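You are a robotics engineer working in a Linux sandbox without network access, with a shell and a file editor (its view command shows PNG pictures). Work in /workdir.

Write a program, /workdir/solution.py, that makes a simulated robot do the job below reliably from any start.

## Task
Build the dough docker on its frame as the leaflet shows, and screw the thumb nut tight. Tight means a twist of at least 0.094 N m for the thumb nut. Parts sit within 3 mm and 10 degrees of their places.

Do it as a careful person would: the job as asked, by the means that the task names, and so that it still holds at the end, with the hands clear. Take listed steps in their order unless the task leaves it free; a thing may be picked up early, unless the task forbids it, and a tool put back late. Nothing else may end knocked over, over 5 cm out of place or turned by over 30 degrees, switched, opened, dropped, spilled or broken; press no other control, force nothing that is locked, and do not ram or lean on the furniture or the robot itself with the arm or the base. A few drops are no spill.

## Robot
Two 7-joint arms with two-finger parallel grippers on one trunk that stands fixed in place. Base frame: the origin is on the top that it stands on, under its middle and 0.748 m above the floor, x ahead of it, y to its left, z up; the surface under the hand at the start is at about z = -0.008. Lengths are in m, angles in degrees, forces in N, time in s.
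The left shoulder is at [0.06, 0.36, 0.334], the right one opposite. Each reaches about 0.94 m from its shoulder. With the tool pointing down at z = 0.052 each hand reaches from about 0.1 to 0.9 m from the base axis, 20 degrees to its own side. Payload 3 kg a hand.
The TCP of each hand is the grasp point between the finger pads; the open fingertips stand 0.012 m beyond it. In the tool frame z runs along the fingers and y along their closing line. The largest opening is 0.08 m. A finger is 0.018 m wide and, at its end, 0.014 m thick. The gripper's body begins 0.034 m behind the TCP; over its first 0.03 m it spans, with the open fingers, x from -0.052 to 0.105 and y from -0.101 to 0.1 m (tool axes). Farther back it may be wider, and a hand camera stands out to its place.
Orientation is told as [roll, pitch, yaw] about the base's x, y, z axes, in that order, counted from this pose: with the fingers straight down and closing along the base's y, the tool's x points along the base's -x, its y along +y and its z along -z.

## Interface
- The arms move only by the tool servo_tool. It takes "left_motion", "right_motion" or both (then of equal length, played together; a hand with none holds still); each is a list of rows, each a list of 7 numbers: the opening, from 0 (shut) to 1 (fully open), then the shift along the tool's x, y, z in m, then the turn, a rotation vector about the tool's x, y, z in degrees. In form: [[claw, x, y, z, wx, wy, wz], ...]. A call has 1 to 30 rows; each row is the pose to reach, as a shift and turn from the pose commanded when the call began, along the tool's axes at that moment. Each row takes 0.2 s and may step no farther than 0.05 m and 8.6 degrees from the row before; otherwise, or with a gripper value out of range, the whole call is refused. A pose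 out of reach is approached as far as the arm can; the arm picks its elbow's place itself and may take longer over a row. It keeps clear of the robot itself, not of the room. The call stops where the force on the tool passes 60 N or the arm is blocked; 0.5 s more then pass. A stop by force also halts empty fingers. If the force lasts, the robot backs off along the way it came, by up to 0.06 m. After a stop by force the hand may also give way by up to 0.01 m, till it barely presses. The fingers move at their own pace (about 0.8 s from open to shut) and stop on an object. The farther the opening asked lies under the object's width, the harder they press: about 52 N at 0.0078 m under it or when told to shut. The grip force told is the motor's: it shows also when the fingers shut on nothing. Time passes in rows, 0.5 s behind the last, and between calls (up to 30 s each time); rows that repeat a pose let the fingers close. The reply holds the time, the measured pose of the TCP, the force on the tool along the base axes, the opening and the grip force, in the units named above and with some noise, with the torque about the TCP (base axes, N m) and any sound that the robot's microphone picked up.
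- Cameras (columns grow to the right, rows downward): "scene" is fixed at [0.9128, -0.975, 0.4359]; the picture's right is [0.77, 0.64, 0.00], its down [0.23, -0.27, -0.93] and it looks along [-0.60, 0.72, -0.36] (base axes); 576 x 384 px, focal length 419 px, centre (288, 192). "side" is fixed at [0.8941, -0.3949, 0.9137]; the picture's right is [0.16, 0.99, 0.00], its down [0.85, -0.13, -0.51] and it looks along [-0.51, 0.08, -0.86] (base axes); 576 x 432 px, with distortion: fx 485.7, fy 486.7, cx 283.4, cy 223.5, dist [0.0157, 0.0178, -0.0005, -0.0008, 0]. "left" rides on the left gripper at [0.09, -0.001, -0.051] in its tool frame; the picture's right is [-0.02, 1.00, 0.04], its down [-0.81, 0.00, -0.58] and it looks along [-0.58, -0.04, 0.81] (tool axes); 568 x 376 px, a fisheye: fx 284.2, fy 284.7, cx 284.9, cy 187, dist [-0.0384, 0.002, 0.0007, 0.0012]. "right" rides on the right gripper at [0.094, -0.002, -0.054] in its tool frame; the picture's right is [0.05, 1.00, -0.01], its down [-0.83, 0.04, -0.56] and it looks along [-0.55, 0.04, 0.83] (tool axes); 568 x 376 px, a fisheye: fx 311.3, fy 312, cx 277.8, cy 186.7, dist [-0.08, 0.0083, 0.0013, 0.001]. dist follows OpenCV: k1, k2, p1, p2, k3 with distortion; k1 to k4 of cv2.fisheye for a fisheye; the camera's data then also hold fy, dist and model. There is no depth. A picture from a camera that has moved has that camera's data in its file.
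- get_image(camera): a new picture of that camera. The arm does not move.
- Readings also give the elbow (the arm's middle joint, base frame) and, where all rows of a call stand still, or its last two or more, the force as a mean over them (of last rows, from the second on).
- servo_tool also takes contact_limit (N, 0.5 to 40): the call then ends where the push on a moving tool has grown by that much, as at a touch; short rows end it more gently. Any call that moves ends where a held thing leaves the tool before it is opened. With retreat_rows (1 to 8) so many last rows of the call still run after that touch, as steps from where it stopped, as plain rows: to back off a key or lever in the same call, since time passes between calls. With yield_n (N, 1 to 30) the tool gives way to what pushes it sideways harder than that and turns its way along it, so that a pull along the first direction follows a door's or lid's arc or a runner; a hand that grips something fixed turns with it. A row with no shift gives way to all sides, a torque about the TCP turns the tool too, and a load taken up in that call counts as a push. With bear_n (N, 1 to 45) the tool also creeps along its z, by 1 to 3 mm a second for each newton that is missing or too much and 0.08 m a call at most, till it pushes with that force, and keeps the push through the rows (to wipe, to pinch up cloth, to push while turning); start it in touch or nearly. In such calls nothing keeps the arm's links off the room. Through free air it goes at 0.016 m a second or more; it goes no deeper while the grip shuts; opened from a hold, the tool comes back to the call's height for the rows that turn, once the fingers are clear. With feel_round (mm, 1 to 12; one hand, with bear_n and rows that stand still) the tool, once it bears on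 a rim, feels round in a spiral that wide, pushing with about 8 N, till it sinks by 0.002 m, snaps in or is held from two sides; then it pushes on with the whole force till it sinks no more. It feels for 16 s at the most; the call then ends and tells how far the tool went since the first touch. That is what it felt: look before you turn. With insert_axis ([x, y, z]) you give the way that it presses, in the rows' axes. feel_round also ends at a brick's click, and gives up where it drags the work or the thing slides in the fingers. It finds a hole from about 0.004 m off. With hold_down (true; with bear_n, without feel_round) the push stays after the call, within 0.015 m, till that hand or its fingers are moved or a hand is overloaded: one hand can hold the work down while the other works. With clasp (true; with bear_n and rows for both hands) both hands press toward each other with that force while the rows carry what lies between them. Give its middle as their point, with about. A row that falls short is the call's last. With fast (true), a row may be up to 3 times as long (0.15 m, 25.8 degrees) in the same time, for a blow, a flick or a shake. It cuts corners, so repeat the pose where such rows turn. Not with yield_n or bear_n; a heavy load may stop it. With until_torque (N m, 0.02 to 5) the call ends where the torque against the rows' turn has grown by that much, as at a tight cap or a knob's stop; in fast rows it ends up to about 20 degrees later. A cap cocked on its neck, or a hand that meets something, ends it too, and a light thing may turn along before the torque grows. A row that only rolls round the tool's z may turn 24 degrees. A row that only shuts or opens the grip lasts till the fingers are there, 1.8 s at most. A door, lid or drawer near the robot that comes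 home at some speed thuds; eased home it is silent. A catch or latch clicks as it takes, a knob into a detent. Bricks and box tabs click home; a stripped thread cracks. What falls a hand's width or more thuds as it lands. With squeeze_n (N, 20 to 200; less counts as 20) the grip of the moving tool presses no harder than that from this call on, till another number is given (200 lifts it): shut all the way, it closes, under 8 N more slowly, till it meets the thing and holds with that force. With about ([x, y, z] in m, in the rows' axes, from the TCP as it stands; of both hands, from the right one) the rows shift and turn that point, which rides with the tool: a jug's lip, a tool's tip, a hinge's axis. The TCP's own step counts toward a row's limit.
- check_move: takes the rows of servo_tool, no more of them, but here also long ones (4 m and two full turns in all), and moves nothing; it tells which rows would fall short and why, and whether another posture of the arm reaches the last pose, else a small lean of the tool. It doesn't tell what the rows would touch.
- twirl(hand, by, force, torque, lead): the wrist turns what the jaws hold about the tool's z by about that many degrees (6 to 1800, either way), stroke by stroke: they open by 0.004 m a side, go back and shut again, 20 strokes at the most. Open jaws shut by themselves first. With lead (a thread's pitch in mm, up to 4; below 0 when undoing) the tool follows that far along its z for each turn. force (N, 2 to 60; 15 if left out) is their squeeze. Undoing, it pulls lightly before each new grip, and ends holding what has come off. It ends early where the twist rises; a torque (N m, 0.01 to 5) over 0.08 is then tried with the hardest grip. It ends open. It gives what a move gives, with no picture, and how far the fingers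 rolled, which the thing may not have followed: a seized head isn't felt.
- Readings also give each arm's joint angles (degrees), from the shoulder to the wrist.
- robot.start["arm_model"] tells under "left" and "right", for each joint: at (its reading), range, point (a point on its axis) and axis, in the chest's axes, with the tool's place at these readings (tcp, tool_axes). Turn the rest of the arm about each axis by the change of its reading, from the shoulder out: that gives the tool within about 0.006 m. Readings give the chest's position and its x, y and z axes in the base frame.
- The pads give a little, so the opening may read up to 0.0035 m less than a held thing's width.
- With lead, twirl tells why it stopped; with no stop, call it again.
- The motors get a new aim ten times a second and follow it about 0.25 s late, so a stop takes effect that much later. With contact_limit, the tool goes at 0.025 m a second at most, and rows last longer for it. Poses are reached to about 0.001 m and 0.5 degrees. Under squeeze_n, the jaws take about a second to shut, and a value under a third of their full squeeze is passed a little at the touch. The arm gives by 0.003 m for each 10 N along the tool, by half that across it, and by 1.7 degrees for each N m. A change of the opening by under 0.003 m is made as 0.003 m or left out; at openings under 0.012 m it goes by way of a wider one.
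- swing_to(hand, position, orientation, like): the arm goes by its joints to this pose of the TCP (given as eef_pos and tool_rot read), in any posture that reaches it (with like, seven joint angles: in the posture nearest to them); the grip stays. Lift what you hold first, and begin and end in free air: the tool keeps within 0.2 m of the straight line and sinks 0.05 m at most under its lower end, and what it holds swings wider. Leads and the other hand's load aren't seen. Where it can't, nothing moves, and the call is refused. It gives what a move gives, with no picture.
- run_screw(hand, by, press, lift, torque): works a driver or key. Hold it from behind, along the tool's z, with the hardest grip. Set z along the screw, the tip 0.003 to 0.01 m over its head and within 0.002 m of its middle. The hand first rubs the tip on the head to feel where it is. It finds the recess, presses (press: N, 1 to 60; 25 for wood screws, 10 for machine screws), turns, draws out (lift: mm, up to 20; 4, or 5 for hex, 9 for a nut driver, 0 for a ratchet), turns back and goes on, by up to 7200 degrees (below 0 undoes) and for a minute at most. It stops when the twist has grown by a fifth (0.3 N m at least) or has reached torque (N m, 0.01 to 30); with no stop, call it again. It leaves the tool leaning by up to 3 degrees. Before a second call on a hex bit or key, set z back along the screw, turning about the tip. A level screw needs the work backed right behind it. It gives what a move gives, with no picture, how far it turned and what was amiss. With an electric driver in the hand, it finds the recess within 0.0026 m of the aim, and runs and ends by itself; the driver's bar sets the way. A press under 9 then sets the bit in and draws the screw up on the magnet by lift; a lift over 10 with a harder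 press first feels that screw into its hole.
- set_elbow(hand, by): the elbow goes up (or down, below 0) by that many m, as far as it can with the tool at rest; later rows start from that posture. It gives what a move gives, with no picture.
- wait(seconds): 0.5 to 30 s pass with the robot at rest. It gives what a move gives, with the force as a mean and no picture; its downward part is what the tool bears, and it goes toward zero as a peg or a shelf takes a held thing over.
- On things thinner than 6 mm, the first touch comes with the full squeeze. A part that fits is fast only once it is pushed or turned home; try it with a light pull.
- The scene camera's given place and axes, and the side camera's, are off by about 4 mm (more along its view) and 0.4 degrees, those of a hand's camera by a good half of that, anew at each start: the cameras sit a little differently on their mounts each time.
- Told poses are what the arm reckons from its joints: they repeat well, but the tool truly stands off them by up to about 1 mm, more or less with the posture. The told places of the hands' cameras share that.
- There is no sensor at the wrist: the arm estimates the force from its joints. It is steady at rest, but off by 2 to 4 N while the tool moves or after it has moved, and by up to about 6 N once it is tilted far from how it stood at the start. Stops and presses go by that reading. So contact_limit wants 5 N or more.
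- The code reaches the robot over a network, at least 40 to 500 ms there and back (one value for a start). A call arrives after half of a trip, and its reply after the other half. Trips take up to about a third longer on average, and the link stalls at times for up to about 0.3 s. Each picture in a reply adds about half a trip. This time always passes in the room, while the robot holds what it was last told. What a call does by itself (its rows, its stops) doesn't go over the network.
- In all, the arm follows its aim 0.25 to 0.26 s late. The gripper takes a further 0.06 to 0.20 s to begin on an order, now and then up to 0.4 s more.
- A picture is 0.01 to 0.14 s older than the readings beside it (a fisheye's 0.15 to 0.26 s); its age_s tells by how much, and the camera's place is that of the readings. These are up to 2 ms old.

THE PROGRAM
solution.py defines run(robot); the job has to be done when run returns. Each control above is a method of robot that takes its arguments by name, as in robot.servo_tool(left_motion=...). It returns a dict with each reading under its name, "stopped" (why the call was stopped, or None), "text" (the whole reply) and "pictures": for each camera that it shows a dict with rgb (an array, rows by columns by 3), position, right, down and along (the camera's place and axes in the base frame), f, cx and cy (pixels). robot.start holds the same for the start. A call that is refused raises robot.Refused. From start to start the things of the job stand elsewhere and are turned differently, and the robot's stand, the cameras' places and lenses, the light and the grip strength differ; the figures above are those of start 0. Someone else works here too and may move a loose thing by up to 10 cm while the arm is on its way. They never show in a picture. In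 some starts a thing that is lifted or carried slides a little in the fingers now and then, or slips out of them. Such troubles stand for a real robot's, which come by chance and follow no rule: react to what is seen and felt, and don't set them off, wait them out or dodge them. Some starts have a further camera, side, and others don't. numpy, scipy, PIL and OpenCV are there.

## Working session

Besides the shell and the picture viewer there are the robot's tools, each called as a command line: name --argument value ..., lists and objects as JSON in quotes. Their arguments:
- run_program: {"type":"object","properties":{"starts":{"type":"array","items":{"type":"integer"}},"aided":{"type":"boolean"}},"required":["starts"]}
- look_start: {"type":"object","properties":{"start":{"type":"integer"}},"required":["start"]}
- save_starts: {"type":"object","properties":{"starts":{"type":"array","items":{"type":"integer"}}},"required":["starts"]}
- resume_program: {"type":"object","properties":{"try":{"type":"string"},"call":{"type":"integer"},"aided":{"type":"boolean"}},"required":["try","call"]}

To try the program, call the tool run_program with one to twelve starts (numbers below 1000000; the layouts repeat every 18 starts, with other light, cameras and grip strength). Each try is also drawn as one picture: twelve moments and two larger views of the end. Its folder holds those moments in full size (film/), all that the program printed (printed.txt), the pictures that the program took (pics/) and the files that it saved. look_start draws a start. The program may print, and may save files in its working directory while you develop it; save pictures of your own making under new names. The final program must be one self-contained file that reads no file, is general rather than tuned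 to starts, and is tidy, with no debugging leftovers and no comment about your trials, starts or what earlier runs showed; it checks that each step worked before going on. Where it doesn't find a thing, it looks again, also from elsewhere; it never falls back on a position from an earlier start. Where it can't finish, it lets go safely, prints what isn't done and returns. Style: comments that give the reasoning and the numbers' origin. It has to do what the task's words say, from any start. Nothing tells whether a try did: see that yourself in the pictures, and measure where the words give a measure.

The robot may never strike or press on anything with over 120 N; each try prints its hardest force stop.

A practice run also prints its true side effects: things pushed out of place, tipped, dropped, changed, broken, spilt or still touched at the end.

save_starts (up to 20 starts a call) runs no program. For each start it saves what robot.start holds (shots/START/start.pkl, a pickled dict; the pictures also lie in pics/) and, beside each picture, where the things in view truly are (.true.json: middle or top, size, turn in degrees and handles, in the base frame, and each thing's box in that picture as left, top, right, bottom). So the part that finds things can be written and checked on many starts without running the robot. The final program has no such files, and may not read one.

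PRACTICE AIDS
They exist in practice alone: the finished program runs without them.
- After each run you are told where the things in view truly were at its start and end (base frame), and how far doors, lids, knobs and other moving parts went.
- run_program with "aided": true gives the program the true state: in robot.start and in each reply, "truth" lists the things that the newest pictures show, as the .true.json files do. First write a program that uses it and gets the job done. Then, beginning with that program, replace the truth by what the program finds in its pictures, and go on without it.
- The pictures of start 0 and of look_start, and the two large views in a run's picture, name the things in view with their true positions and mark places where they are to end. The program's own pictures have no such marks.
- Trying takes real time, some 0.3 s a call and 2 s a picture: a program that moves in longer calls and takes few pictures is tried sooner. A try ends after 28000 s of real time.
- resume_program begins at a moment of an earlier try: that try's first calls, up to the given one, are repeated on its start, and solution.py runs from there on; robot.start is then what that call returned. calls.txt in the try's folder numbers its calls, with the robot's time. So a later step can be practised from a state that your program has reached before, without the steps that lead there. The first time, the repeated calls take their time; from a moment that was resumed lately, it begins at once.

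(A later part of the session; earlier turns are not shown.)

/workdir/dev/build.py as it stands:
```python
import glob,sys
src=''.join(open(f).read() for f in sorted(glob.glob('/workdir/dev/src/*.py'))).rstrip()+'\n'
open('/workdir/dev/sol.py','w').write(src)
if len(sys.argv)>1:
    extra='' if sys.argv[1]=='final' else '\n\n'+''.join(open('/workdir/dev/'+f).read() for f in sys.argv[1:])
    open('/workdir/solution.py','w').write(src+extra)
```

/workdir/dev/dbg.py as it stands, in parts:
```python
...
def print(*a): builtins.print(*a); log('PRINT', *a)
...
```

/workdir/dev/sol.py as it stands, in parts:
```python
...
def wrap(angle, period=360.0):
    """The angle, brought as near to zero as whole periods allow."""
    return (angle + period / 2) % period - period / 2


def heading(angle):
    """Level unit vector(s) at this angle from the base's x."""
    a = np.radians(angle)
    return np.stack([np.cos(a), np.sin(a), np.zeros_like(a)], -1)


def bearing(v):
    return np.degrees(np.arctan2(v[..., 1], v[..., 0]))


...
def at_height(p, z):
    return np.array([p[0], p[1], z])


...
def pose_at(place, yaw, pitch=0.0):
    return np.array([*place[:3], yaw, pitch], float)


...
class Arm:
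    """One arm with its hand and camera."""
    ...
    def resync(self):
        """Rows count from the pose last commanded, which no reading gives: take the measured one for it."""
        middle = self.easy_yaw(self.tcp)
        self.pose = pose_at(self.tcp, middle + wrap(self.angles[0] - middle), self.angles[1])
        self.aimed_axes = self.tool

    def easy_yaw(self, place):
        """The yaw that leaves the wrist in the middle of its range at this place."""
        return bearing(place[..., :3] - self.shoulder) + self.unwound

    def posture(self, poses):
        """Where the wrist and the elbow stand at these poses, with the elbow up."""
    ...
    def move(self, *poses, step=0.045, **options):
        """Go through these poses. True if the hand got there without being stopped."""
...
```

```bash
cd /workdir; cut -c1-260 runs/011_start10/log.txt | head -130; tail -2 runs/011_start10/log.txt; du -sh runs/011_start10; df -h . | tail -1
```

```text
[28 48] frame [286.  -44.4 -11. ] k 0.954 share 0.49 true-fit [-1.1 -1.   2.8] k 0.950 dyaw -0.3 tilt 0
[28 48]   parts [2, 6, 5, 1]
[30 65] reach end bush right [228.  -88.    2.4] [43.3  0. ] spare 11.1
[31 65] part [227.1 -89.2 -11. ] k 0.959 share 0.74 end bush true-fit [-1.1 -0.8  2. ] tilt 0
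[33 68] reach end bush right [227.1 -89.2   2.4] [43.3  0. ] spare 12.6
[35 73]   servo_tool {'contact_limit': 6} [227.2 -89.1   3.2] F [0.7, -0.6, 0.2] T [0.06, -0.01, 0.19] w 0.0361 touch
[43 82] tip [284.9 -45.  157.3] k 0.954 share 0.63 true-fit [ 0.  -0.4  1.7] k 0.950 dyaw -0.0 tilt 0
[43 82] held [320.3 -46.8 189. ] k 0.939 share 0.66 end bush true-fit [-0.3  0.8  0. ] tilt 0 exp [ 0.5  0.  13.3] got [ 1.   0.2 13.3] rot [-0.1  0.7  0. ]
[47 92]   servo_tool {} [285.  -43.5 132.5] F [1.5, -0.3, 1.1] T [0.1, 0.17, 0.25] w 0.0361 heard: thud
[49 93] stacked [285.6 -44.7  23.2] k 0.954 share 0.68 end bush true-fit [-0.6 -0.3 -0.2] tilt 1 dz 1.9 yaw 0.0
[54 108] reach spiked disc left [ 306.  -153.2    5.1] [ 43.3 -25. ] spare 15.0
[55 108] part [ 305.1 -150.2  -11. ] k 0.966 share 0.57 spiked disc true-fit [-3.1 -1.8  2. ] tilt 0 dyaw -0.3
[56 108]   check left hand would fall short: row 2 (row 2: the arm would meet the robot's body; short by 0.049 m and 0.0 degrees; another posture of the arm reaches the last pose)
[57 108]   check left hand would fall short: row 8 (row 8: the arm would meet the robot's body; short by 0.049 m and 0.0 degrees; another posture of the arm reaches the last pose)
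[59 111] reach spiked disc left [ 305.1 -150.2    4.1] [ 59.3 -13. ] spare 0.8
[61 116]   servo_tool {'contact_limit': 6} [ 305.3 -150.1    4.7] F [-0.4, -0.5, 0.3] T [0.14, -0.12, 0.2] w 0.0659 touch
[68 127]   servo_tool {'contact_limit': 6} [ 260.7 -192.5    5.7] F [-0.6, -0.2, 1.3] T [0.07, -0.05, 0.1] w 0.0472 touch
[73 132] reach spiked disc left [ 260.6 -192.3    4.1] [ 58.3 -13. ] spare 15.0
[74 132] part [ 261.1 -191.5  -11. ] k 0.951 share 0.66 spiked disc true-fit [-1.1 -1.5  2. ] tilt 0 dyaw -0.5
[76 134] reach spiked disc left [ 261.1 -191.5    4.1] [ 58.5 -13. ] spare 15.0
[78 139]   servo_tool {'contact_limit': 6} [ 261.3 -191.8    4.7] F [1.7, 0.8, 0.4] T [0.14, 0.19, 0.28] w 0.0663 touch
[85 150]   servo_tool {'contact_limit': 6} [ 246.2 -206.     5.9] F [0.5, -0.4, -0.3] T [0.1, -0.09, -0.02] w 0.0472 touch
[90 156] reach spiked disc left [ 245.8 -205.2    2.4] [58.3  0. ] spare 7.3
[91 156] part [ 246.7 -206.1  -11. ] k 0.958 share 0.75 spiked disc true-fit [-0.7 -0.9  2. ] tilt 0 dyaw -0.0
[93 158] reach spiked disc left [ 246.7 -206.1    2.4] [58.  0.] spare 7.9
[95 163]   servo_tool {'contact_limit': 6} [ 246.9 -207.1    3.2] F [1.1, -0.4, 2.1] T [0.17, 0.11, 0.23] w 0.0662 touch
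[103 172] tip [285.1 -44.4 157.5] k 0.954 share 0.62 true-fit [-0.2 -0.1  1.5] k 0.950 dyaw -0.0 tilt 1
[103 172] held [284.9  -7.6 188.1] k 0.936 share 0.48 spiked disc true-fit [ 1.1 -0.4 -0.1] tilt 0 dyaw -0.8 exp [ 0.3 -0.  13.1] got [ 1.3  0.3 13.1] rot [ 0.6 -0.1  0.4]
[107 182]   servo_tool {} [286.1 -44.  132.4] F [-0.4, 0.6, -0.6] T [0.04, -0.2, 0.14] w 0.0662 heard: thud
[109 183] stacked [285.2 -46.2  26.2] k 0.954 share 0.84 spiked disc true-fit [-0.2  1.2  3.8] tilt 1 dyaw -0.9 dz -2.5 yaw -4.4
[111 189] reach spacer left [350.   22.    2.4] [-91.7   0. ] spare 15.0
[112 189] part [347.6  20.9 -11. ] k 0.958 share 0.85 spacer true-fit [0.4 1.1 2. ] tilt 0
[114 192] reach spacer left [347.6  20.9   2.4] [-91.7   0. ] spare 12.4
[116 197]   servo_tool {'contact_limit': 6} [347.8  21.4   3.4] F [0.1, -1.2, 1.6] T [0.23, 0.07, 0.18] w 0.0331 touch
[124 207] tip [286.1 -44.  157.7] k 0.954 share 0.66 true-fit [-0.2 -1.4  1.3] k 0.950 dyaw -0.0 tilt 1
[124 207] held [283.3 -80.6 188.7] k 0.923 share 0.67 spacer true-fit [ 0.7 -0.4  0.3] tilt 0 exp [ 0.1  0.  13.5] got [ 0.   0.  13.5] rot [-0.1  0.1 -0. ]
[128 217]   servo_tool {} [286.1 -43.7 133. ] F [1.8, 1.1, -0.3] T [-0.05, 0.31, 0.15] w 0.0328 heard: thud
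[130 218] stacked [285.5 -46.4  38.1] k 0.954 share 0.81 spacer true-fit [-0.5  1.4  1.9] tilt 1 dz -1.0 yaw -0.0
[134 228] reach spiked disc right [138.5 -13.5   2.4] [178.3   0. ] spare 5.8
[135 228] part [142.4  -9.9 -11. ] k 0.957 share 0.73 spiked disc true-fit [ 1.6 -0.1  2. ] tilt 0 dyaw 0.3
[137 230] reach spiked disc right [142.4  -9.9   2.4] [188.7   0. ] spare 6.7
[139 235]   servo_tool {'contact_limit': 6} [143.   -9.3   3.2] F [-1.0, 0.9, 0.0] T [0.03, -0.05, 0.16] w 0.066 touch
[147 246] tip [286.9 -42.5 157.1] k 0.954 share 0.71 true-fit [-1.  -2.9  1.9] k 0.950 dyaw -0.0 tilt 1
[147 246] held [321.2 -47.1 189.9] k 0.948 share 0.47 spiked disc true-fit [-0.2  0.1  0.1] tilt 1 dyaw 0.0 exp [ 0.2  0.  13.3] got [ 0.8  0.1 13.3] rot [ 0.2 -1.1 -0.2]
[153 257] stacked [285.9 -43.6  46.9] k 0.954 share 0.69 spiked disc true-fit [-0.9 -1.4  3.1] tilt 0 dyaw 0.3 dz -1.7 yaw 1.4
[158 268] reach spacer left [422.5 -63.5   2.4] [-121.7    0. ] spare 12.5
[159 268] part [422.5 -67.9 -11. ] k 0.958 share 0.91 spacer true-fit [0.5 0.9 2. ] tilt 0
[161 271] reach spacer left [422.5 -67.9   2.4] [-121.7    0. ] spare 11.1
[163 276]   servo_tool {'contact_limit': 6} [422.5 -67.6   3.6] F [0.6, -0.8, -0.2] T [0.02, 0.01, 0.11] w 0.0328 touch
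[172 288] tip [284.8 -44.9 158.8] k 0.954 share 0.64 true-fit [ 0.1 -0.6  0.2] k 0.950 dyaw -0.0 tilt 0
[172 288] held [288.1  -7.8 188.4] k 0.920 share 0.65 spacer true-fit [ 0.9 -0.2 -0.4] tilt 0 exp [ 0.5 -0.  13.2] got [ 0.3 -0.7 13.2] rot [ 0.2 -0.1  0. ]
[178 299] stacked [285.4 -45.   58.9] k 0.954 share 0.76 spacer true-fit [0.6 0.  1.1] tilt 1 dz -0.0 yaw 0.0
[180 303] reach spiked disc left [460.9 -18.7   2.4] [28.3  0. ] spare 11.5
[181 303] part [461.7 -17.3 -11. ] k 0.956 share 0.76 spiked disc true-fit [-1.7 -0.7  2. ] tilt 0 dyaw 0.2
[182 303]   check left hand would fall short: row 1, 2 (row 1: joint 1, 7 at its end (1 is at the shoulder); short by 0.001 m and 19.0 degrees; another posture of the arm reaches the last pose)
[183 303]   check left hand would fall short: row 6, 7, 8 (row 6: joint 1, 7 at its end (1 is at the shoulder); short by 0.04 m and 0.0 degrees; another posture of the arm reaches the last pose)
[185 305] reach spiked disc left [461.7 -17.3   2.4] [24.8  0. ] spare 5.7
[187 310]   servo_tool {'contact_limit': 6} [462.2 -17.3   3.6] F [0.4, -0.2, 2.1] T [-0.01, 0.06, 0.21] w 0.0663 touch
[195 319] tip [286.1 -44.4 158. ] k 0.954 share 0.57 true-fit [-1.2 -1.   1. ] k 0.950 dyaw -0.0 tilt 1
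[195 319] held [283.3 -80.3 190.1] k 0.948 share 0.43 spiked disc true-fit [ 0.7  0.3 -0.1] tilt 0 dyaw -0.6 exp [-0.4  0.  13.3] got [ 0.4  0.1 13.3] rot [-0.  -0.3  0.1]
[201 330] stacked [286.6 -45.7  67.5] k 0.954 share 0.70 spiked disc true-fit [-0.6  0.7  1.5] tilt 1 dyaw -0.1 dz -0.8 yaw 0.7
[203 334]   servo_tool {} [357.6  49.2 224.3] F [-0.6, -0.7, -0.8] T [0.19, -0.13, 0.15] w 0.0331 the left forearm leant on something, up to 130 N | hardest press of base, trunk or arm so far: 116 N | stops so far: 1 | stopped in row 7 (left hand): the arm was
[203 334] PRINT Trying again: the left hand was stopped on its way.
[205 340] reach spacer left [ 370.  -274.3    2.4] [28.3  0. ] spare 15.0
[206 340] part [ 370.2 -274.3  -11. ] k 0.960 share 0.92 spacer true-fit [-0.2  0.3  2. ] tilt 0
[208 342] reach spacer left [ 370.2 -274.3    2.4] [28.3  0. ] spare 15.0
[210 347]   servo_tool {'contact_limit': 6} [ 370.  -274.4    2.9] F [0.6, -0.2, 0.2] T [0.17, 0.13, 0.18] w 0.0333 touch
[218 356] tip [286.2 -44.6 158.1] k 0.954 share 0.67 true-fit [-0.3 -0.9  0.9] k 0.950 dyaw -0.0 tilt 1
[218 356] held [286.7  -9.3 189.5] k 0.924 share 0.62 spacer true-fit [0.3 0.3 0.5] tilt 0 exp [ 0.9 -0.  13.5] got [ 1.  -0.1 13.5] rot [-0.1  0.7  0. ]
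[224 367] stacked [285.8 -45.7  77.9] k 0.954 share 0.84 spacer true-fit [0.2 0.7 1.1] tilt 1 dz -0.9 yaw -0.0
[226 371] reach spiked disc left [160.  109.    4.3] [-1.7 15. ] spare 15.0
[227 371] part [161.6 105.2 -11. ] k 0.949 share 0.84 spiked disc true-fit [-0.6 -0.2  2. ] tilt 0 dyaw -0.2
[229 374] reach spiked disc left [161.6 105.2   4.3] [-23.8  15. ] spare 15.0
[231 379]   servo_tool {'contact_limit': 6} [161.9 104.8   5.4] F [1.2, -0.5, 0.7] T [0.17, 0.13, 0.12] w 0.0663 touch
[236 386]   servo_tool {} [173.9  99.5  62.5] F [1.6, -0.5, -0.9] T [0.18, 0.18, -0.11] w 0.0471 the left forearm leant on something, up to 135 N | hardest press of base, trunk or arm so far: 131 N | stops so far: 2 | stopped in row 2 (left hand): the arm was 
[236 386] PRINT Trying again: the left hand was stopped on its way.
[238 388]   servo_tool {} [173.8  99.7  62.7] F [1.1, -0.1, -1.2] T [0.02, 0.07, 0.11] w 0.0471 the left forearm leant on something, up to 99 N | hardest press of base, trunk or arm so far: 131 N | stops so far: 3 | stopped in row 1 (left hand): the arm was bl
[238 388] PRINT Trying again: the left hand was stopped on its way.
[240 390]   servo_tool {} [172.3  99.5  63.2] F [-2.2, -2.7, 1.1] T [0.42, -0.28, -0.18] w 0.0471 the left forearm leant on something, up to 85 N | hardest press of base, trunk or arm so far: 131 N | stops so far: 4 | stopped in row 2 (left hand): the arm was 
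[240 390] PRINT Trying again: the left hand was stopped on its way.
[242 392]   servo_tool {} [177.7 102.5  63.4] F [1.8, -1.3, -0.1] T [0.19, 0.16, 0.0] w 0.0471 the left forearm leant on something, up to 246 N | hardest press of base, trunk or arm so far: 245 N | stops so far: 5 | stopped in row 2 (left hand): the arm was bl
[242 392] PRINT Trying again: the left hand was stopped on its way.
[244 394]   servo_tool {} [178.3 101.6  63.4] F [0.8, 0.6, -1.2] T [0.09, 0.12, 0.08] w 0.0471 the left forearm leant on something, up to 329 N | hardest press of base, trunk or arm so far: 329 N | stops so far: 6 | stopped in row 2 (left hand): the arm was bl
[244 394] PRINT Trying again: the left hand was stopped on its way.
[246 395]   servo_tool {} [177.2 100.6  63.6] F [1.0, -0.4, -0.4] T [0.08, 0.22, 0.08] w 0.0471 the left forearm leant on something, up to 360 N | hardest press of base, trunk or arm so far: 360 N | stops so far: 7 | stopped in row 2 (left hand): the arm was b
[246 395] PRINT Trying again: the left hand was stopped on its way.
[248 396]   servo_tool {} [175.8 100.   64.5] F [0.1, 0.2, 0.4] T [0.21, 0.02, 0.15] w 0.0471 the left forearm leant on something, up to 354 N | hardest press of base, trunk or arm so far: 360 N | stops so far: 8 | stopped in row 2 (left hand): the arm was blo
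[248 396] PRINT Trying again: the left hand was stopped on its way.
[250 397]   servo_tool {} [175.1  98.7  64.8] F [0.5, 0.2, -0.2] T [0.27, 0.11, 0.03] w 0.0471 the left forearm leant on something, up to 379 N | hardest press of base, trunk or arm so far: 378 N | stops so far: 9 | stopped in row 2 (left hand): the arm was bl
[250 397] PRINT Trying again: the left hand was stopped on its way.
[252 399]   servo_tool {} [173.4  97.8  65.3] F [0.7, -1.1, 0.6] T [0.38, 0.01, 0.02] w 0.0471 the left forearm leant on something, up to 371 N | hardest press of base, trunk or arm so far: 378 N | stops so far: 10 | stopped in row 2 (left hand): the arm was b
[252 399] PRINT Trying again: the left hand was stopped on its way.
[254 400]   servo_tool {} [172.4  96.8  65.5] F [1.3, -0.6, -0.8] T [0.1, 0.05, 0.04] w 0.0471 the left forearm leant on something, up to 385 N | hardest press of base, trunk or arm so far: 384 N | stops so far: 11 | stopped in row 2 (left hand): the arm was b
[254 400] PRINT Trying again: the left hand was stopped on its way.
[256 402]   servo_tool {} [170.5  95.7  66. ] F [0.2, -0.1, -1.7] T [0.12, 0.17, 0.02] w 0.0471 the left forearm leant on something, up to 394 N | hardest press of base, trunk or arm so far: 391 N | stops so far: 12 | stopped in row 2 (left hand): the arm was 
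[256 402] PRINT Trying again: the left hand was stopped on its way.
[260 408]   servo_tool {'contact_limit': 6} [169.7 107.9   6.1] F [2.6, -1.3, -0.7] T [0.2, 0.19, 0.07] w 0.0471 touch
[263 412]   servo_tool {} [170.  107.6   9.2] F [0.8, -0.4, -1.5] T [0.17, 0.08, 0.04] w 0.066 the left forearm leant on something, up to 84 N | hardest press of base, trunk or arm so far: 391 N | stops so far: 13 | stopped in row 1 (left hand): the arm was bl
[263 412] PRINT Trying again: the left hand was stopped on its way.
[264 412]   check left hand would fall short: row 1, 2, 3, 4, 5, 6, 7, 8, 9 (row 1: the arm would meet the robot's body; short by 0.086 m and 6.0 degrees; another posture of the arm reaches the last pose)
[265 412]   check left hand would fall short: row 1, 2, 3, 4, 5, 6, 7, 8, 9, 10, 11 (row 1: the arm would meet the robot's body; short by 0.086 m and 6.0 degrees; another posture of the arm reaches the last pose)
[266 412]   check left hand would fall short: row 1, 2, 3, 4, 5, 6, 7, 8, 9 (row 1: the arm would meet the robot's body; short by 0.082 m and 4.0 degrees; another posture of the arm reaches the last pose)
[267 412]   check left hand would fall short: row 1, 2, 3, 4, 5, 6, 7, 8, 9, 10, 11, 12 (row 1: the arm would meet the robot's body; short by 0.082 m and 4.0 degrees; another posture of the arm reaches the last pose)
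[268 412]   check left hand would fall short: row 1, 2, 3, 4, 5, 6, 7, 8, 9 (row 1: the arm would meet the robot's body; short by 0.086 m and 6.0 degrees; another posture of the arm reaches the last pose)
[269 412]   check left hand would fall short: row 1, 2, 3, 4, 5, 6, 7, 8, 9, 10, 11 (row 1: the arm would meet the robot's body; short by 0.086 m and 6.0 degrees; another posture of the arm reaches the last pose)
[270 412]   check left hand would fall short: row 1, 2, 3, 4, 5, 6, 7, 8, 9 (row 1: the arm would meet the robot's body; short by 0.082 m and 4.0 degrees; another posture of the arm reaches the last pose)
[271 412]   check left hand would fall short: row 1, 2, 3, 4, 5, 6, 7, 8, 9, 10, 11, 12 (row 1: the arm would meet the robot's body; short by 0.082 m and 4.0 degrees; another posture of the arm reaches the last pose)
[272 412]   check left hand would fall short: row 1, 2, 3, 4, 5, 6, 7, 8, 9 (row 1: the arm would meet the robot's body; short by 0.086 m and 6.0 degrees; another posture of the arm reaches the last pose)
[273 412]   check left hand would fall short: row 1, 2, 3, 4, 5, 6, 7, 8, 9, 10, 11 (row 1: the arm would meet the robot's body; short by 0.086 m and 6.0 degrees; another posture of the arm reaches the last pose)
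[274 412]   check left hand would fall short: row 1, 2, 3, 4, 5, 6, 7, 8, 9 (row 1: the arm would meet the robot's body; short by 0.082 m and 4.0 degrees; another posture of the arm reaches the last pose)
[275 412]   check left hand would fall short: row 1, 2, 3, 4, 5, 6, 7, 8, 9, 10, 11, 12 (row 1: the arm would meet the robot's body; short by 0.082 m and 4.0 degrees; another posture of the arm reaches the last pose)
[276 412]   check left hand would fall short: row 1, 2, 3, 4, 5, 6, 7, 8, 9 (row 1: the arm would meet the robot's body; short by 0.086 m and 6.0 degrees; another posture of the arm reaches the last pose)
[277 412]   check left hand would fall short: row 1, 2, 3, 4, 5, 6, 7, 8, 9, 10, 11 (row 1: the arm would meet the robot's body; short by 0.086 m and 6.0 degrees; another posture of the arm reaches the last pose)
[278 412]   check left hand would fall short: row 1, 2, 3, 4, 5, 6, 7, 8, 9, 10 (row 1: the arm would meet the robot's body; short by 0.082 m and 4.0 degrees; another posture of the arm reaches the last pose)
[279 412]   check left hand would fall short: row 1, 2, 3, 4, 5, 6, 7, 8, 9, 10, 11, 12 (row 1: the arm would meet the robot's body; short by 0.082 m and 4.0 degrees; another posture of the arm reaches the last pose)
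[279 412] PRINT Trying again: the left arm could not make room.
[280 412]   check left hand would fall short: row 1, 2, 3, 4, 5, 7, 8, 9, 10, 11 (row 1: the arm would meet the robot's body; short by 0.086 m and 6.0 degrees; another posture of the arm reaches the last pose)
[281 412]   check left hand would fall short: row 1, 2, 3, 4, 5, 9, 10, 11, 12, 13 (row 1: the arm would meet the robot's body; short by 0.086 m and 6.0 degrees; another posture of the arm reaches the last pose)
[282 412]   check left hand would fall short: row 1, 2, 3, 4, 5, 7, 8, 9, 10, 11 (row 1: the arm would meet the robot's body; short by 0.086 m and 6.0 degrees; another posture of the arm reaches the last pose)
[283 412]   check left hand would fall short: row 1, 2, 3, 4, 5, 9, 10, 11, 12, 13 (row 1: the arm would meet the robot's body; short by 0.086 m and 6.0 degrees; another posture of the arm reaches the last pose)
[284 412]   check left hand would fall short: row 1, 2, 3, 4, 5, 6, 7, 8, 9 (row 1: the arm would meet the robot's body; short by 0.086 m and 6.0 degrees; another posture of the arm reaches the last pose)
[285 412]   check left hand would fall short: row 1, 2, 3, 4, 5, 6, 7, 8, 9, 10, 11 (row 1: the arm would meet the robot's body; short by 0.086 m and 6.0 degrees; another posture of the arm reaches the last pose)
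[286 412]   check left hand would fall short: row 1, 2, 3, 4, 5, 6, 7, 8, 9 (row 1: the arm would meet the robot's body; short by 0.082 m and 4.0 degrees; another posture of the arm reaches the last pose)
[287 412]   check left hand would fall short: row 1, 2, 3, 4, 5, 6, 7, 8, 9, 10, 11, 12 (row 1: the arm would meet the robot's body; short by 0.082 m and 4.0 degrees; another posture of the arm reaches the last pose)
[288 412]   check left hand would fall short: row 1, 2, 3, 4, 5, 6, 7, 8, 9 (row 1: the arm would meet the robot's body; short by 0.086 m and 6.0 degrees; another posture of the arm reaches the last pose)
[289 412]   check left hand would fall short: row 1, 2, 3, 4, 5, 6, 7, 8, 9, 10, 11 (row 1: the arm would meet the robot's body; short by 0.086 m and 6.0 degrees; another posture of the arm reaches the last pose)
[290 412]   check left hand would fall short: row 1, 2, 3, 4, 5, 6, 7, 8, 9 (row 1: the arm would meet the robot's body; short by 0.082 m and 4.0 degrees; another posture of the arm reaches the last pose)
[291 412]   check left hand would fall short: row 1, 2, 3, 4, 5, 6, 7, 8, 9, 10, 11, 12 (row 1: the arm would meet the robot's body; short by 0.082 m and 4.0 degrees; another posture of the arm reaches the last pose)
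[292 412]   check left hand would fall short: row 1, 2, 3, 4, 5, 6, 7, 8, 9 (row 1: the arm would meet the robot's body; short by 0.086 m and 6.0 degrees; another posture of the arm reaches the last pose)
[293 412]   check left hand would fall short: row 1, 2, 3, 4, 5, 6, 7, 8, 9, 10, 11 (row 1: the arm would meet the robot's body; short by 0.086 m and 6.0 degrees; another posture of the arm reaches the last pose)
[503 412] PRINT Not done: a spiked disc could not be fitted.
[503 412] END real 636 cpu 54
48M	runs/011_start10
/dev/vda        252G  1.8G   80G   3% /
```

View /workdir/runs/011_start10/film.png

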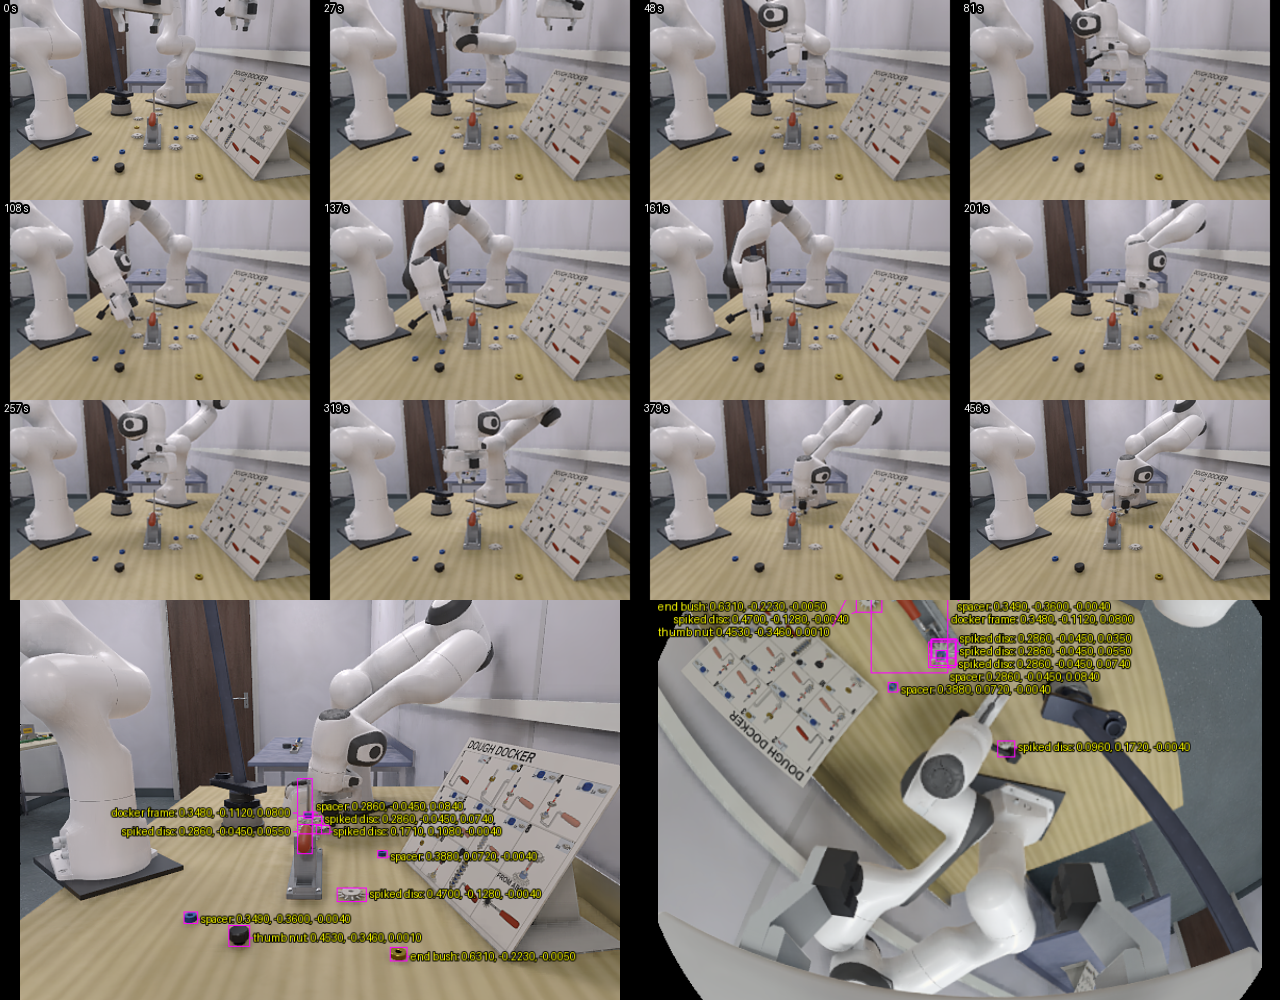

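```bash
cd /workdir; head -c 900 runs/011_start10/calls.txt; echo; ls runs/011_start10; grep -m1 'leant' runs/011_start10/log.txt
```

```text
1 3.4 s servo_tool
2 3.5 s get_image
3 6.4 s servo_tool
4 6.6 s get_image
5 9.9 s servo_tool
6 10.0 s get_image
7 13.2 s servo_tool
8 13.3 s get_image
9 17.6 s servo_tool
10 17.8 s get_image
11 20.7 s servo_tool
12 20.8 s get_image
13 24.1 s servo_tool
14 24.2 s get_image
15 27.1 s servo_tool
16 27.3 s get_image
17 34.2 s check_move
18 39.0 s servo_tool
19 39.1 s check_move
20 42.0 s servo_tool
21 44.8 s servo_tool
22 44.9 s get_image
23 45.1 s check_move
24 46.6 s servo_tool
25 46.7 s get_image
26 46.9 s check_move
27 48.4 s servo_tool
28 48.5 s get_image
29 62.0 s check_move
30 65.2 s servo_tool
31 65.4 s get_image
32 66.5 s check_move
33 67.5 s servo_tool
34 70.8 s servo_tool
35 72.6 s servo_tool
36 73.6 s servo_tool
37 75.2 s servo_tool
38 76.7 s servo_tool
39 76.8 s check_move
40 80.5 s servo_tool
41 80.7 s get_image
42 82.0 s servo_tool
43 82.1 s get_image
44 84.2 s servo_tool
45 8
calls.txt
film
film.png
log.txt
pics
printed.txt
rec.pkl
solution.py
[203 334]   servo_tool {} [357.6  49.2 224.3] F [-0.6, -0.7, -0.8] T [0.19, -0.13, 0.15] w 0.0331 the left forearm leant on something, up to 130 N | hardest press of base, trunk or arm so far: 116 N | stops so far: 1 | stopped in row 7 (left hand): the arm was blocked (forearm on something outside); the commanded pose is now the measured one
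```

```bash
cd /workdir/dev; cat > x_elbow.py <<'E'
def run(robot):
    f=open('log.txt','w'); np.set_printoptions(precision=0,suppress=True,linewidth=200)
    last={}
    _n=Arm.note
    def note(s,r): last[s.side]=r; return _n(s,r)
    Arm.note=note
    L,R=[Arm(robot,s) for s in('left','right')]
    def show(a,tag):
        r=last[a.side]; w,e=a.posture(a.pose[None]); n=heading(bearing(w[0]-a.shoulder)+90)
        extra=[l for l in r['text'].split('\n') if l and not l.startswith(('left_','right_','chest','t:'))]
        print(a.side,tag,'t %.1f'%r['t'],a.tcp*1e3,'rel %.0f'%(a.pose[3]-a.easy_yaw(a.pose)),np.array(r[a.side+'_joint angles']),'side %.0f'%((np.array(r[a.side+'_elbow'])-e[0])@n*1e3),'|'.join(extra)[:200] if tag[0] in 'ES' else '',file=f,flush=True)
    def P(a,r,az,z,rel,p=0):
        q=at_height(a.shoulder+r*heading(az),z); return pose_at(q,a.easy_yaw(q)+rel,p)
    def elbow(a): a.note(robot.set_elbow(hand=a.side,by=0.3)); show(a,'ELBOW')
    for a in(L,R):
        show(a,'start')
        for t in(-125,-45,45,125,0):
            a.move(pose_at(a.pose,a.easy_yaw(a.pose)+t)); show(a,'yaw')
        elbow(a)
    L.move(P(L,.3,0,.62,0)); show(L,'park'); elbow(L)
    a=R
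    seq=[(.4,30,.3,0),(.4,30,.3,120),(.65,0,.3,120),(.65,0,.3,0),(.4,30,.3,0),(.6,-20,.3,-120),(.6,-20,.12,-120),(.6,-20,.3,-120),(.4,30,.3,0),(.3,-20,.3,100),(.22,-20,.12,-45,30),(.3,-20,.3,-45),(.4,30,.3,0),(.4,30,.3,45,43),(.6,10,.3,45,43),(.6,10,.3,0),(.4,30,.3,0)]
    for s in seq:
        a.move(P(a,*s)); show(a,'m%s'%(s,))
    elbow(a); elbow(a)
    for s in seq[1:]:
        a.move(P(a,*s)); show(a,'m%s'%(s,)); elbow(a)
    for s in [(.4,30,.3,0),(.65,0,.3,120),(.4,30,.3,0)]:
        p=P(a,*s); like=[s[1],0,0,100,0,80,-45-s[3]]
        a.note(robot.swing_to(hand='right',position=list(map(float,p[:3])),orientation=[0,0,float(wrap(p[3]))],like=like)); a.resync(); show(a,'SWING%s'%(s,))
E
python3 build.py x_elbow.py
```

```text
(no output)
```

run_program --starts '[7]' --aided true

```text
start 7: the program ran to its end; ended at 166 s after 72 calls; force stops 1, the hardest at 81 N; side effects: none; picture: runs/012_start7/film.png
truly, at the start (base frame, m): end bush middle [0.431, -0.022, -0.005], turned -165.0 degrees; spiked disc middle [0.239, 0.538, -0.004], turned -101.0 degrees; spacer middle [0.28, -0.037, -0.004], turned -90.0 degrees; spiked disc middle [0.261, 0.649, -0.004], turned 152.0 degrees; spacer middle [0.373, -0.056, -0.004], turned -168.0 degrees; spiked disc middle [0.271, 0.444, -0.004], turned 152.0 degrees; spacer middle [0.376, 0.059, -0.004], turned 31.0 degrees; spiked disc middle [0.505, 0.434, -0.004], turned -81.0 degrees; spacer middle [0.487, 0.176, -0.004], turned 30.0 degrees; spiked disc middle [0.526, 0.285, -0.004], turned -161.0 degrees; spacer middle [0.291, 0.07, -0.004], turned 159.0 degrees; spiked disc middle [0.462, 0.588, -0.004], turned -171.0 degrees; end bush middle [0.332, 0.371, -0.005], turned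 37.0 degrees; thumb nut middle [0.252, 0.289, 0.001], turned 9.0 degrees; docker frame middle [0.392, 0.247, 0.08], turned -96.0 degrees; leaflet middle [0.715, 0.373, 0.131], turned -97.0 degrees
truly, at the end (base frame, m): end bush middle [0.431, -0.022, -0.005], turned -165.0 degrees; spiked disc middle [0.239, 0.538, -0.004], turned -101.0 degrees; spacer middle [0.28, -0.037, -0.004], turned -90.0 degrees; spiked disc middle [0.261, 0.649, -0.004], turned 152.0 degrees; spacer middle [0.373, -0.056, -0.004], turned -168.0 degrees; spiked disc middle [0.271, 0.444, -0.004], turned 152.0 degrees; spacer middle [0.376, 0.059, -0.004], turned 31.0 degrees; spiked disc middle [0.505, 0.434, -0.004], turned -81.0 degrees; spacer middle [0.487, 0.176, -0.004], turned 30.0 degrees; spiked disc middle [0.526, 0.285, -0.004], turned -161.0 degrees; spacer middle [0.291, 0.07, -0.004], turned 159.0 degrees; spiked disc middle [0.462, 0.588, -0.004], turned -171.0 degrees; end bush middle [0.332, 0.371, -0.005], turned 37.0 degrees; thumb nut middle [0.252, 0.289, 0.001], turned 9.0 degrees
```

```bash
cd /workdir; cut -c1-230 $(ls -d runs/* | tail -1)/log.txt
```

```text
left start t 0.0 [431. 532. 395.] rel -70 [-24. -27.  -1. 136.  -0.  70. -25.] side 2 
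left yaw t 2.2 [431. 532. 395.] rel -125 [-14. -27. -10. 136.  -5.  71. -76.] side 27 
left yaw t 5.1 [431. 532. 394.] rel -45 [-27. -27.   2. 136.   1.  70.  -1.] side -6 
left yaw t 8.3 [431. 532. 394.] rel 45 [-44. -28.  16. 136.   8.  71.  83.] side -47 
left yaw t 11.2 [432. 532. 394.] rel 125 [-118.  -80.   55.  130.   58.  108.  119.] side -299 
left yaw t 15.2 [431. 532. 395.] rel 0 [-99. -56.  54. 133.  43.  89.   7.] side -246 
left ELBOW t 17.1 [431. 532. 394.] rel 0 [-54. -30.  25. 136.  13.  72.  34.] side -74 left hand out of reach, approached as far as the arm can: row 1
right start t 0.0 [549.  63. 332.] rel -86 [37. 17.  4. 96. -2. 67. 42.] side -5 
right yaw t 19.0 [549.  63. 332.] rel -125 [40. 17.  1. 96. -0. 67. 80.] side -1 
right yaw t 21.8 [549.  62. 331.] rel -45 [32. 18. 10. 96. -3. 67.  2.] side -12 
right yaw t 25.1 [549.  63. 332.] rel 45 [ 23.  18.  20.  96.  -7.  68. -86.] side -25 
right yaw t 27.9 [549.  63. 332.] rel 125 [  14.   20.   30.   95.  -10.   68. -164.] side -39 
right yaw t 32.0 [549.  63. 332.] rel 0 [ 26.  18.  16.  95.  -5.  68. -42.] side -20 
right ELBOW t 32.9 [550.  63. 332.] rel 0 [ 26.  18.  16.  95.  -5.  68. -42.] side -20 right hand out of reach, approached as far as the arm can: row 1
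left park t 35.2 [360. 360. 620.] rel 0 [-40. -43.  20. 110.  15. 110.  25.] side -124 
left ELBOW t 36.9 [360. 360. 620.] rel 0 [ -5. -38.   3. 111.   2. 107.  43.] side -16 left hand out of reach, approached as far as the arm can: row 1
right m(0.4, 30, 0.3, 0) t 39.0 [ 406. -160.  300.] rel 0 [ 23. -24.   7. 148.   4.  56. -48.] side 17 
right m(0.4, 30, 0.3, 120) t 42.9 [ 406. -160.  300.] rel 120 [  42.  -24.  -12.  148.   -6.   56. -160.] side -29 
right m(0.65, 0, 0.3, 120) t 45.8 [ 708. -359.  297.] rel 120 [  24.   20.  -27.  100.   10.   61. -171.] side 38 
right m(0.65, 0, 0.3, 0) t 49.6 [ 710. -360.  300.] rel 0 [ 38.  25. -44.  97.  19.  66. -57.] side 70 
right m(0.4, 30, 0.3, 0) t 52.3 [ 406. -160.  300.] rel 0 [ 60. -27. -29. 148. -15.  57. -33.] side -75 
right m(0.6, -20, 0.3, -120) t 58.3 [ 623. -565.  300.] rel -120 [ 23.  15. -47. 109.  13.  61.  67.] side 50 
right m(0.6, -20, 0.12, -120) t 59.9 [ 624. -566.  120.] rel -120 [ 15.  32. -36. 115.  28.  41.  57.] side 89 
right m(0.6, -20, 0.3, -120) t 61.6 [ 624. -565.  300.] rel -120 [ 22.  14. -45. 110.  12.  60.  67.] side 46 
right m(0.4, 30, 0.3, 0) t 67.7 [ 406. -160.  300.] rel 0 [ 61. -27. -30. 148. -16.  57. -32.] side -77 
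right m(0.3, -20, 0.3, 100) t 70.0 [ 341. -463.  300.] rel 100 [  36.  -69.  -50.  159.  -46.   83. -105.] side -264 
right m(0.22, -20, 0.12, -45, 30) t 74.7 [ 267. -436.  119.] rel -45 [ 24. -17. -50. 168. -16.  55.  12.] side -75 
right m(0.3, -20, 0.3, -45) t 76.5 [ 342. -463.  300.] rel -45 [ 13. -52. -32. 162. -27.  68.  23.] side -149 
right m(0.4, 30, 0.3, 0) t 79.8 [ 406. -160.  300.] rel 0 [ 64. -28. -33. 148. -18.  58. -31.] side -86 
right m(0.4, 30, 0.3, 45, 43) t 82.3 [ 406. -160.  300.] rel 45 [ 68. -17. -20. 143. -47.  77. -48.] side -32 
right m(0.6, 10, 0.3, 45, 43) t 84.3 [ 651. -256.  300.] rel 45 [ 54.  19. -36. 107. -34.  69. -65.] side 38 
right m(0.6, 10, 0.3, 0) t 86.8 [ 651. -256.  300.] rel 0 [ 41.  12. -33. 110.   8.  60. -50.] side 31 
right m(0.4, 30, 0.3, 0) t 88.8 [ 406. -160.  299.] rel 0 [ 52. -25. -21. 148. -11.  56. -36.] side -52 
right ELBOW t 89.8 [ 406. -160.  299.] rel 0 [ 52. -25. -21. 148. -11.  56. -36.] side -52 right hand out of reach, approached as far as the arm can: row 1
right ELBOW t 90.7 [ 406. -160.  299.] rel 0 [ 52. -25. -21. 148. -11.  56. -36.] side -52 right hand out of reach, approached as far as the arm can: row 1
right m(0.4, 30, 0.3, 120) t 94.6 [ 406. -160.  299.] rel 120 [  74.  -32.  -42.  147.  -24.   60. -146.] side -120 
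right ELBOW t 95.9 [ 406. -160.  300.] rel 120 [  56.  -26.  -25.  148.  -13.   57. -155.] side -62 right hand out of reach, approached as far as the arm can: row 1
right m(0.65, 0, 0.3, 120) t 98.6 [ 705. -358.  299.] rel 120 [  36.   24.  -42.   98.   18.   65. -176.] side 65 
right ELBOW t 99.9 [ 706. -358.  299.] rel 120 [  25.   21.  -28.   98.   11.   64. -172.] side 39 right hand out of reach, approached as far as the arm can: row 1|stops so far: 1, the hardest at 81 N
right m(0.65, 0, 0.3, 0) t 103.9 [ 710. -360.  300.] rel 0 [ 39.  26. -46.  97.  20.  66. -57.] side 72 
right ELBOW t 105.1 [ 710. -361.  300.] rel 0 [ 30.  23. -36.  97.  14.  65. -54.] side 53 right hand out of reach, approached as far as the arm can: row 1|stops so far: 1, the hardest at 81 N
right m(0.4, 30, 0.3, 0) t 107.7 [ 407. -160.  301.] rel 0 [ 49. -25. -19. 148.  -9.  56. -38.] side -45 
right ELBOW t 108.7 [ 407. -160.  301.] rel 0 [ 49. -25. -19. 148.  -9.  57. -38.] side -45 right hand out of reach, approached as far as the arm can: row 1|stops so far: 1, the hardest at 81 N
right m(0.6, -20, 0.3, -120) t 114.6 [ 623. -565.  300.] rel -120 [ 10.  12. -32. 110.   7.  61.  70.] side 30 
right ELBOW t 115.5 [ 623. -565.  300.] rel -120 [ 10.  12. -32. 110.   7.  60.  70.] side 29 right hand out of reach, approached as far as the arm can: row 1|stops so far: 1, the hardest at 81 N
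right m(0.6, -20, 0.12, -120) t 117.2 [ 623. -565.  120.] rel -120 [  7.  29. -28. 116.  21.  40.  61.] side 65 
right ELBOW t 118.4 [ 622. -565.  120.] rel -120 [ -4.  27. -17. 116.  12.  39.  67.] side 38 right hand out of reach, approached as far as the arm can: row 1|stops so far: 1, the hardest at 81 N
right m(0.6, -20, 0.3, -120) t 120.0 [ 623. -566.  301.] rel -120 [ -1.  11. -20. 109.   4.  60.  72.] side 18 
right ELBOW t 121.0 [ 623. -566.  301.] rel -120 [ -1.  11. -20. 109.   4.  60.  72.] side 18 right hand out of reach, approached as far as the arm can: row 1|stops so far: 1, the hardest at 81 N
right m(0.4, 30, 0.3, 0) t 126.8 [ 407. -160.  301.] rel 0 [ 34. -24.  -3. 148.  -2.  56. -44.] side -8 
right ELBOW t 127.8 [ 407. -160.  301.] rel 0 [ 33. -24.  -3. 148.  -2.  56. -44.] side -8 right hand out of reach, approached as far as the arm can: row 1|stops so far: 1, the hardest at 81 N
right m(0.3, -20, 0.3, 100) t 130.1 [ 341. -462.  302.] rel 100 [  18.  -55.  -36.  161.  -31.   71. -118.] side -175 
right ELBOW t 131.4 [ 342. -462.  301.] rel 100 [  -1.  -47.  -18.  163.  -15.   64. -132.] side -82 right hand out of reach, approached as far as the arm can: row 1|stops so far: 1, the hardest at 81 N
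right m(0.22, -20, 0.12, -45, 30) t 136.1 [ 266. -435.  122.] rel -45 [-26. -13.   7. 168.   2.  54.  -1.] side 9 
right ELBOW t 137.0 [ 266. -435.  122.] rel -45 [-26. -13.   7. 168.   2.  54.  -1.] side 9 right hand out of reach, approached as far as the arm can: row 1|stops so far: 1, the hardest at 81 N
right m(0.3, -20, 0.3, -45) t 138.9 [ 342. -462.  302.] rel -45 [-25. -45.   5. 163.   4.  62.  -3.] side 22 
right ELBOW t 139.8 [ 342. -463.  302.] rel -45 [-25. -45.   5. 163.   4.  63.  -3.] side 22 right hand out of reach, approached as far as the arm can: row 1|stops so far: 1, the hardest at 81 N
right m(0.4, 30, 0.3, 0) t 143.1 [ 407. -160.  301.] rel 0 [ 14. -24.  16. 148.   8.  56. -51.] side 37 
right ELBOW t 144.0 [ 406. -160.  301.] rel 0 [ 14. -25.  16. 148.   8.  56. -51.] side 38 right hand out of reach, approached as far as the arm can: row 1|stops so far: 1, the hardest at 81 N
right m(0.4, 30, 0.3, 45, 43) t 146.5 [ 407. -160.  302.] rel 45 [ 15. -19.  30. 145. -35.  67. -59.] side 54 
right ELBOW t 147.4 [ 407. -160.  302.] rel 45 [ 15. -19.  30. 145. -35.  68. -58.] side 54 right hand out of reach, approached as far as the arm can: row 1|stops so far: 1, the hardest at 81 N
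right m(0.6, 10, 0.3, 45, 43) t 149.7 [ 651. -257.  300.] rel 45 [  4.  17.  20. 106. -49.  78. -57.] side -32 
right ELBOW t 150.6 [ 651. -257.  300.] rel 45 [  4.  17.  20. 106. -49.  78. -57.] side -32 right hand out of reach, approached as far as the arm can: row 1|stops so far: 1, the hardest at 81 N
right m(0.6, 10, 0.3, 0) t 153.1 [ 651. -257.  300.] rel 0 [ -9.  11.  20. 110.  -4.  60. -42.] side -18 
right ELBOW t 154.1 [ 651. -257.  301.] rel 0 [ -8.  11.  20. 110.  -4.  60. -42.] side -18 right hand out of reach, approached as far as the arm can: row 1|stops so far: 1, the hardest at 81 N
right m(0.4, 30, 0.3, 0) t 156.1 [ 406. -160.  301.] rel 0 [  2. -26.  27. 148.  14.  57. -56.] side 68 
right ELBOW t 157.3 [ 406. -160.  302.] rel 0 [ 14. -25.  16. 148.   8.  56. -51.] side 39 right hand out of reach, approached as far as the arm can: row 1|stops so far: 1, the hardest at 81 N
right SWING(0.4, 30, 0.3, 0) t 158.6 [ 407. -160.  300.] rel 0 [ 30. -24.   0. 148.   0.  55. -45.] side 0 stops so far: 1, the hardest at 81 N
right SWING(0.65, 0, 0.3, 120) t 162.2 [ 707. -358.  299.] rel 120 [  -0.   18.    0.  100.   -0.   61. -165.] side -1 stops so far: 1, the hardest at 81 N
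right SWING(0.4, 30, 0.3, 0) t 165.9 [ 406. -160.  300.] rel 0 [ 29. -24.   1. 148.   0.  55. -45.] side 2 stops so far: 1, the hardest at 81 N
```

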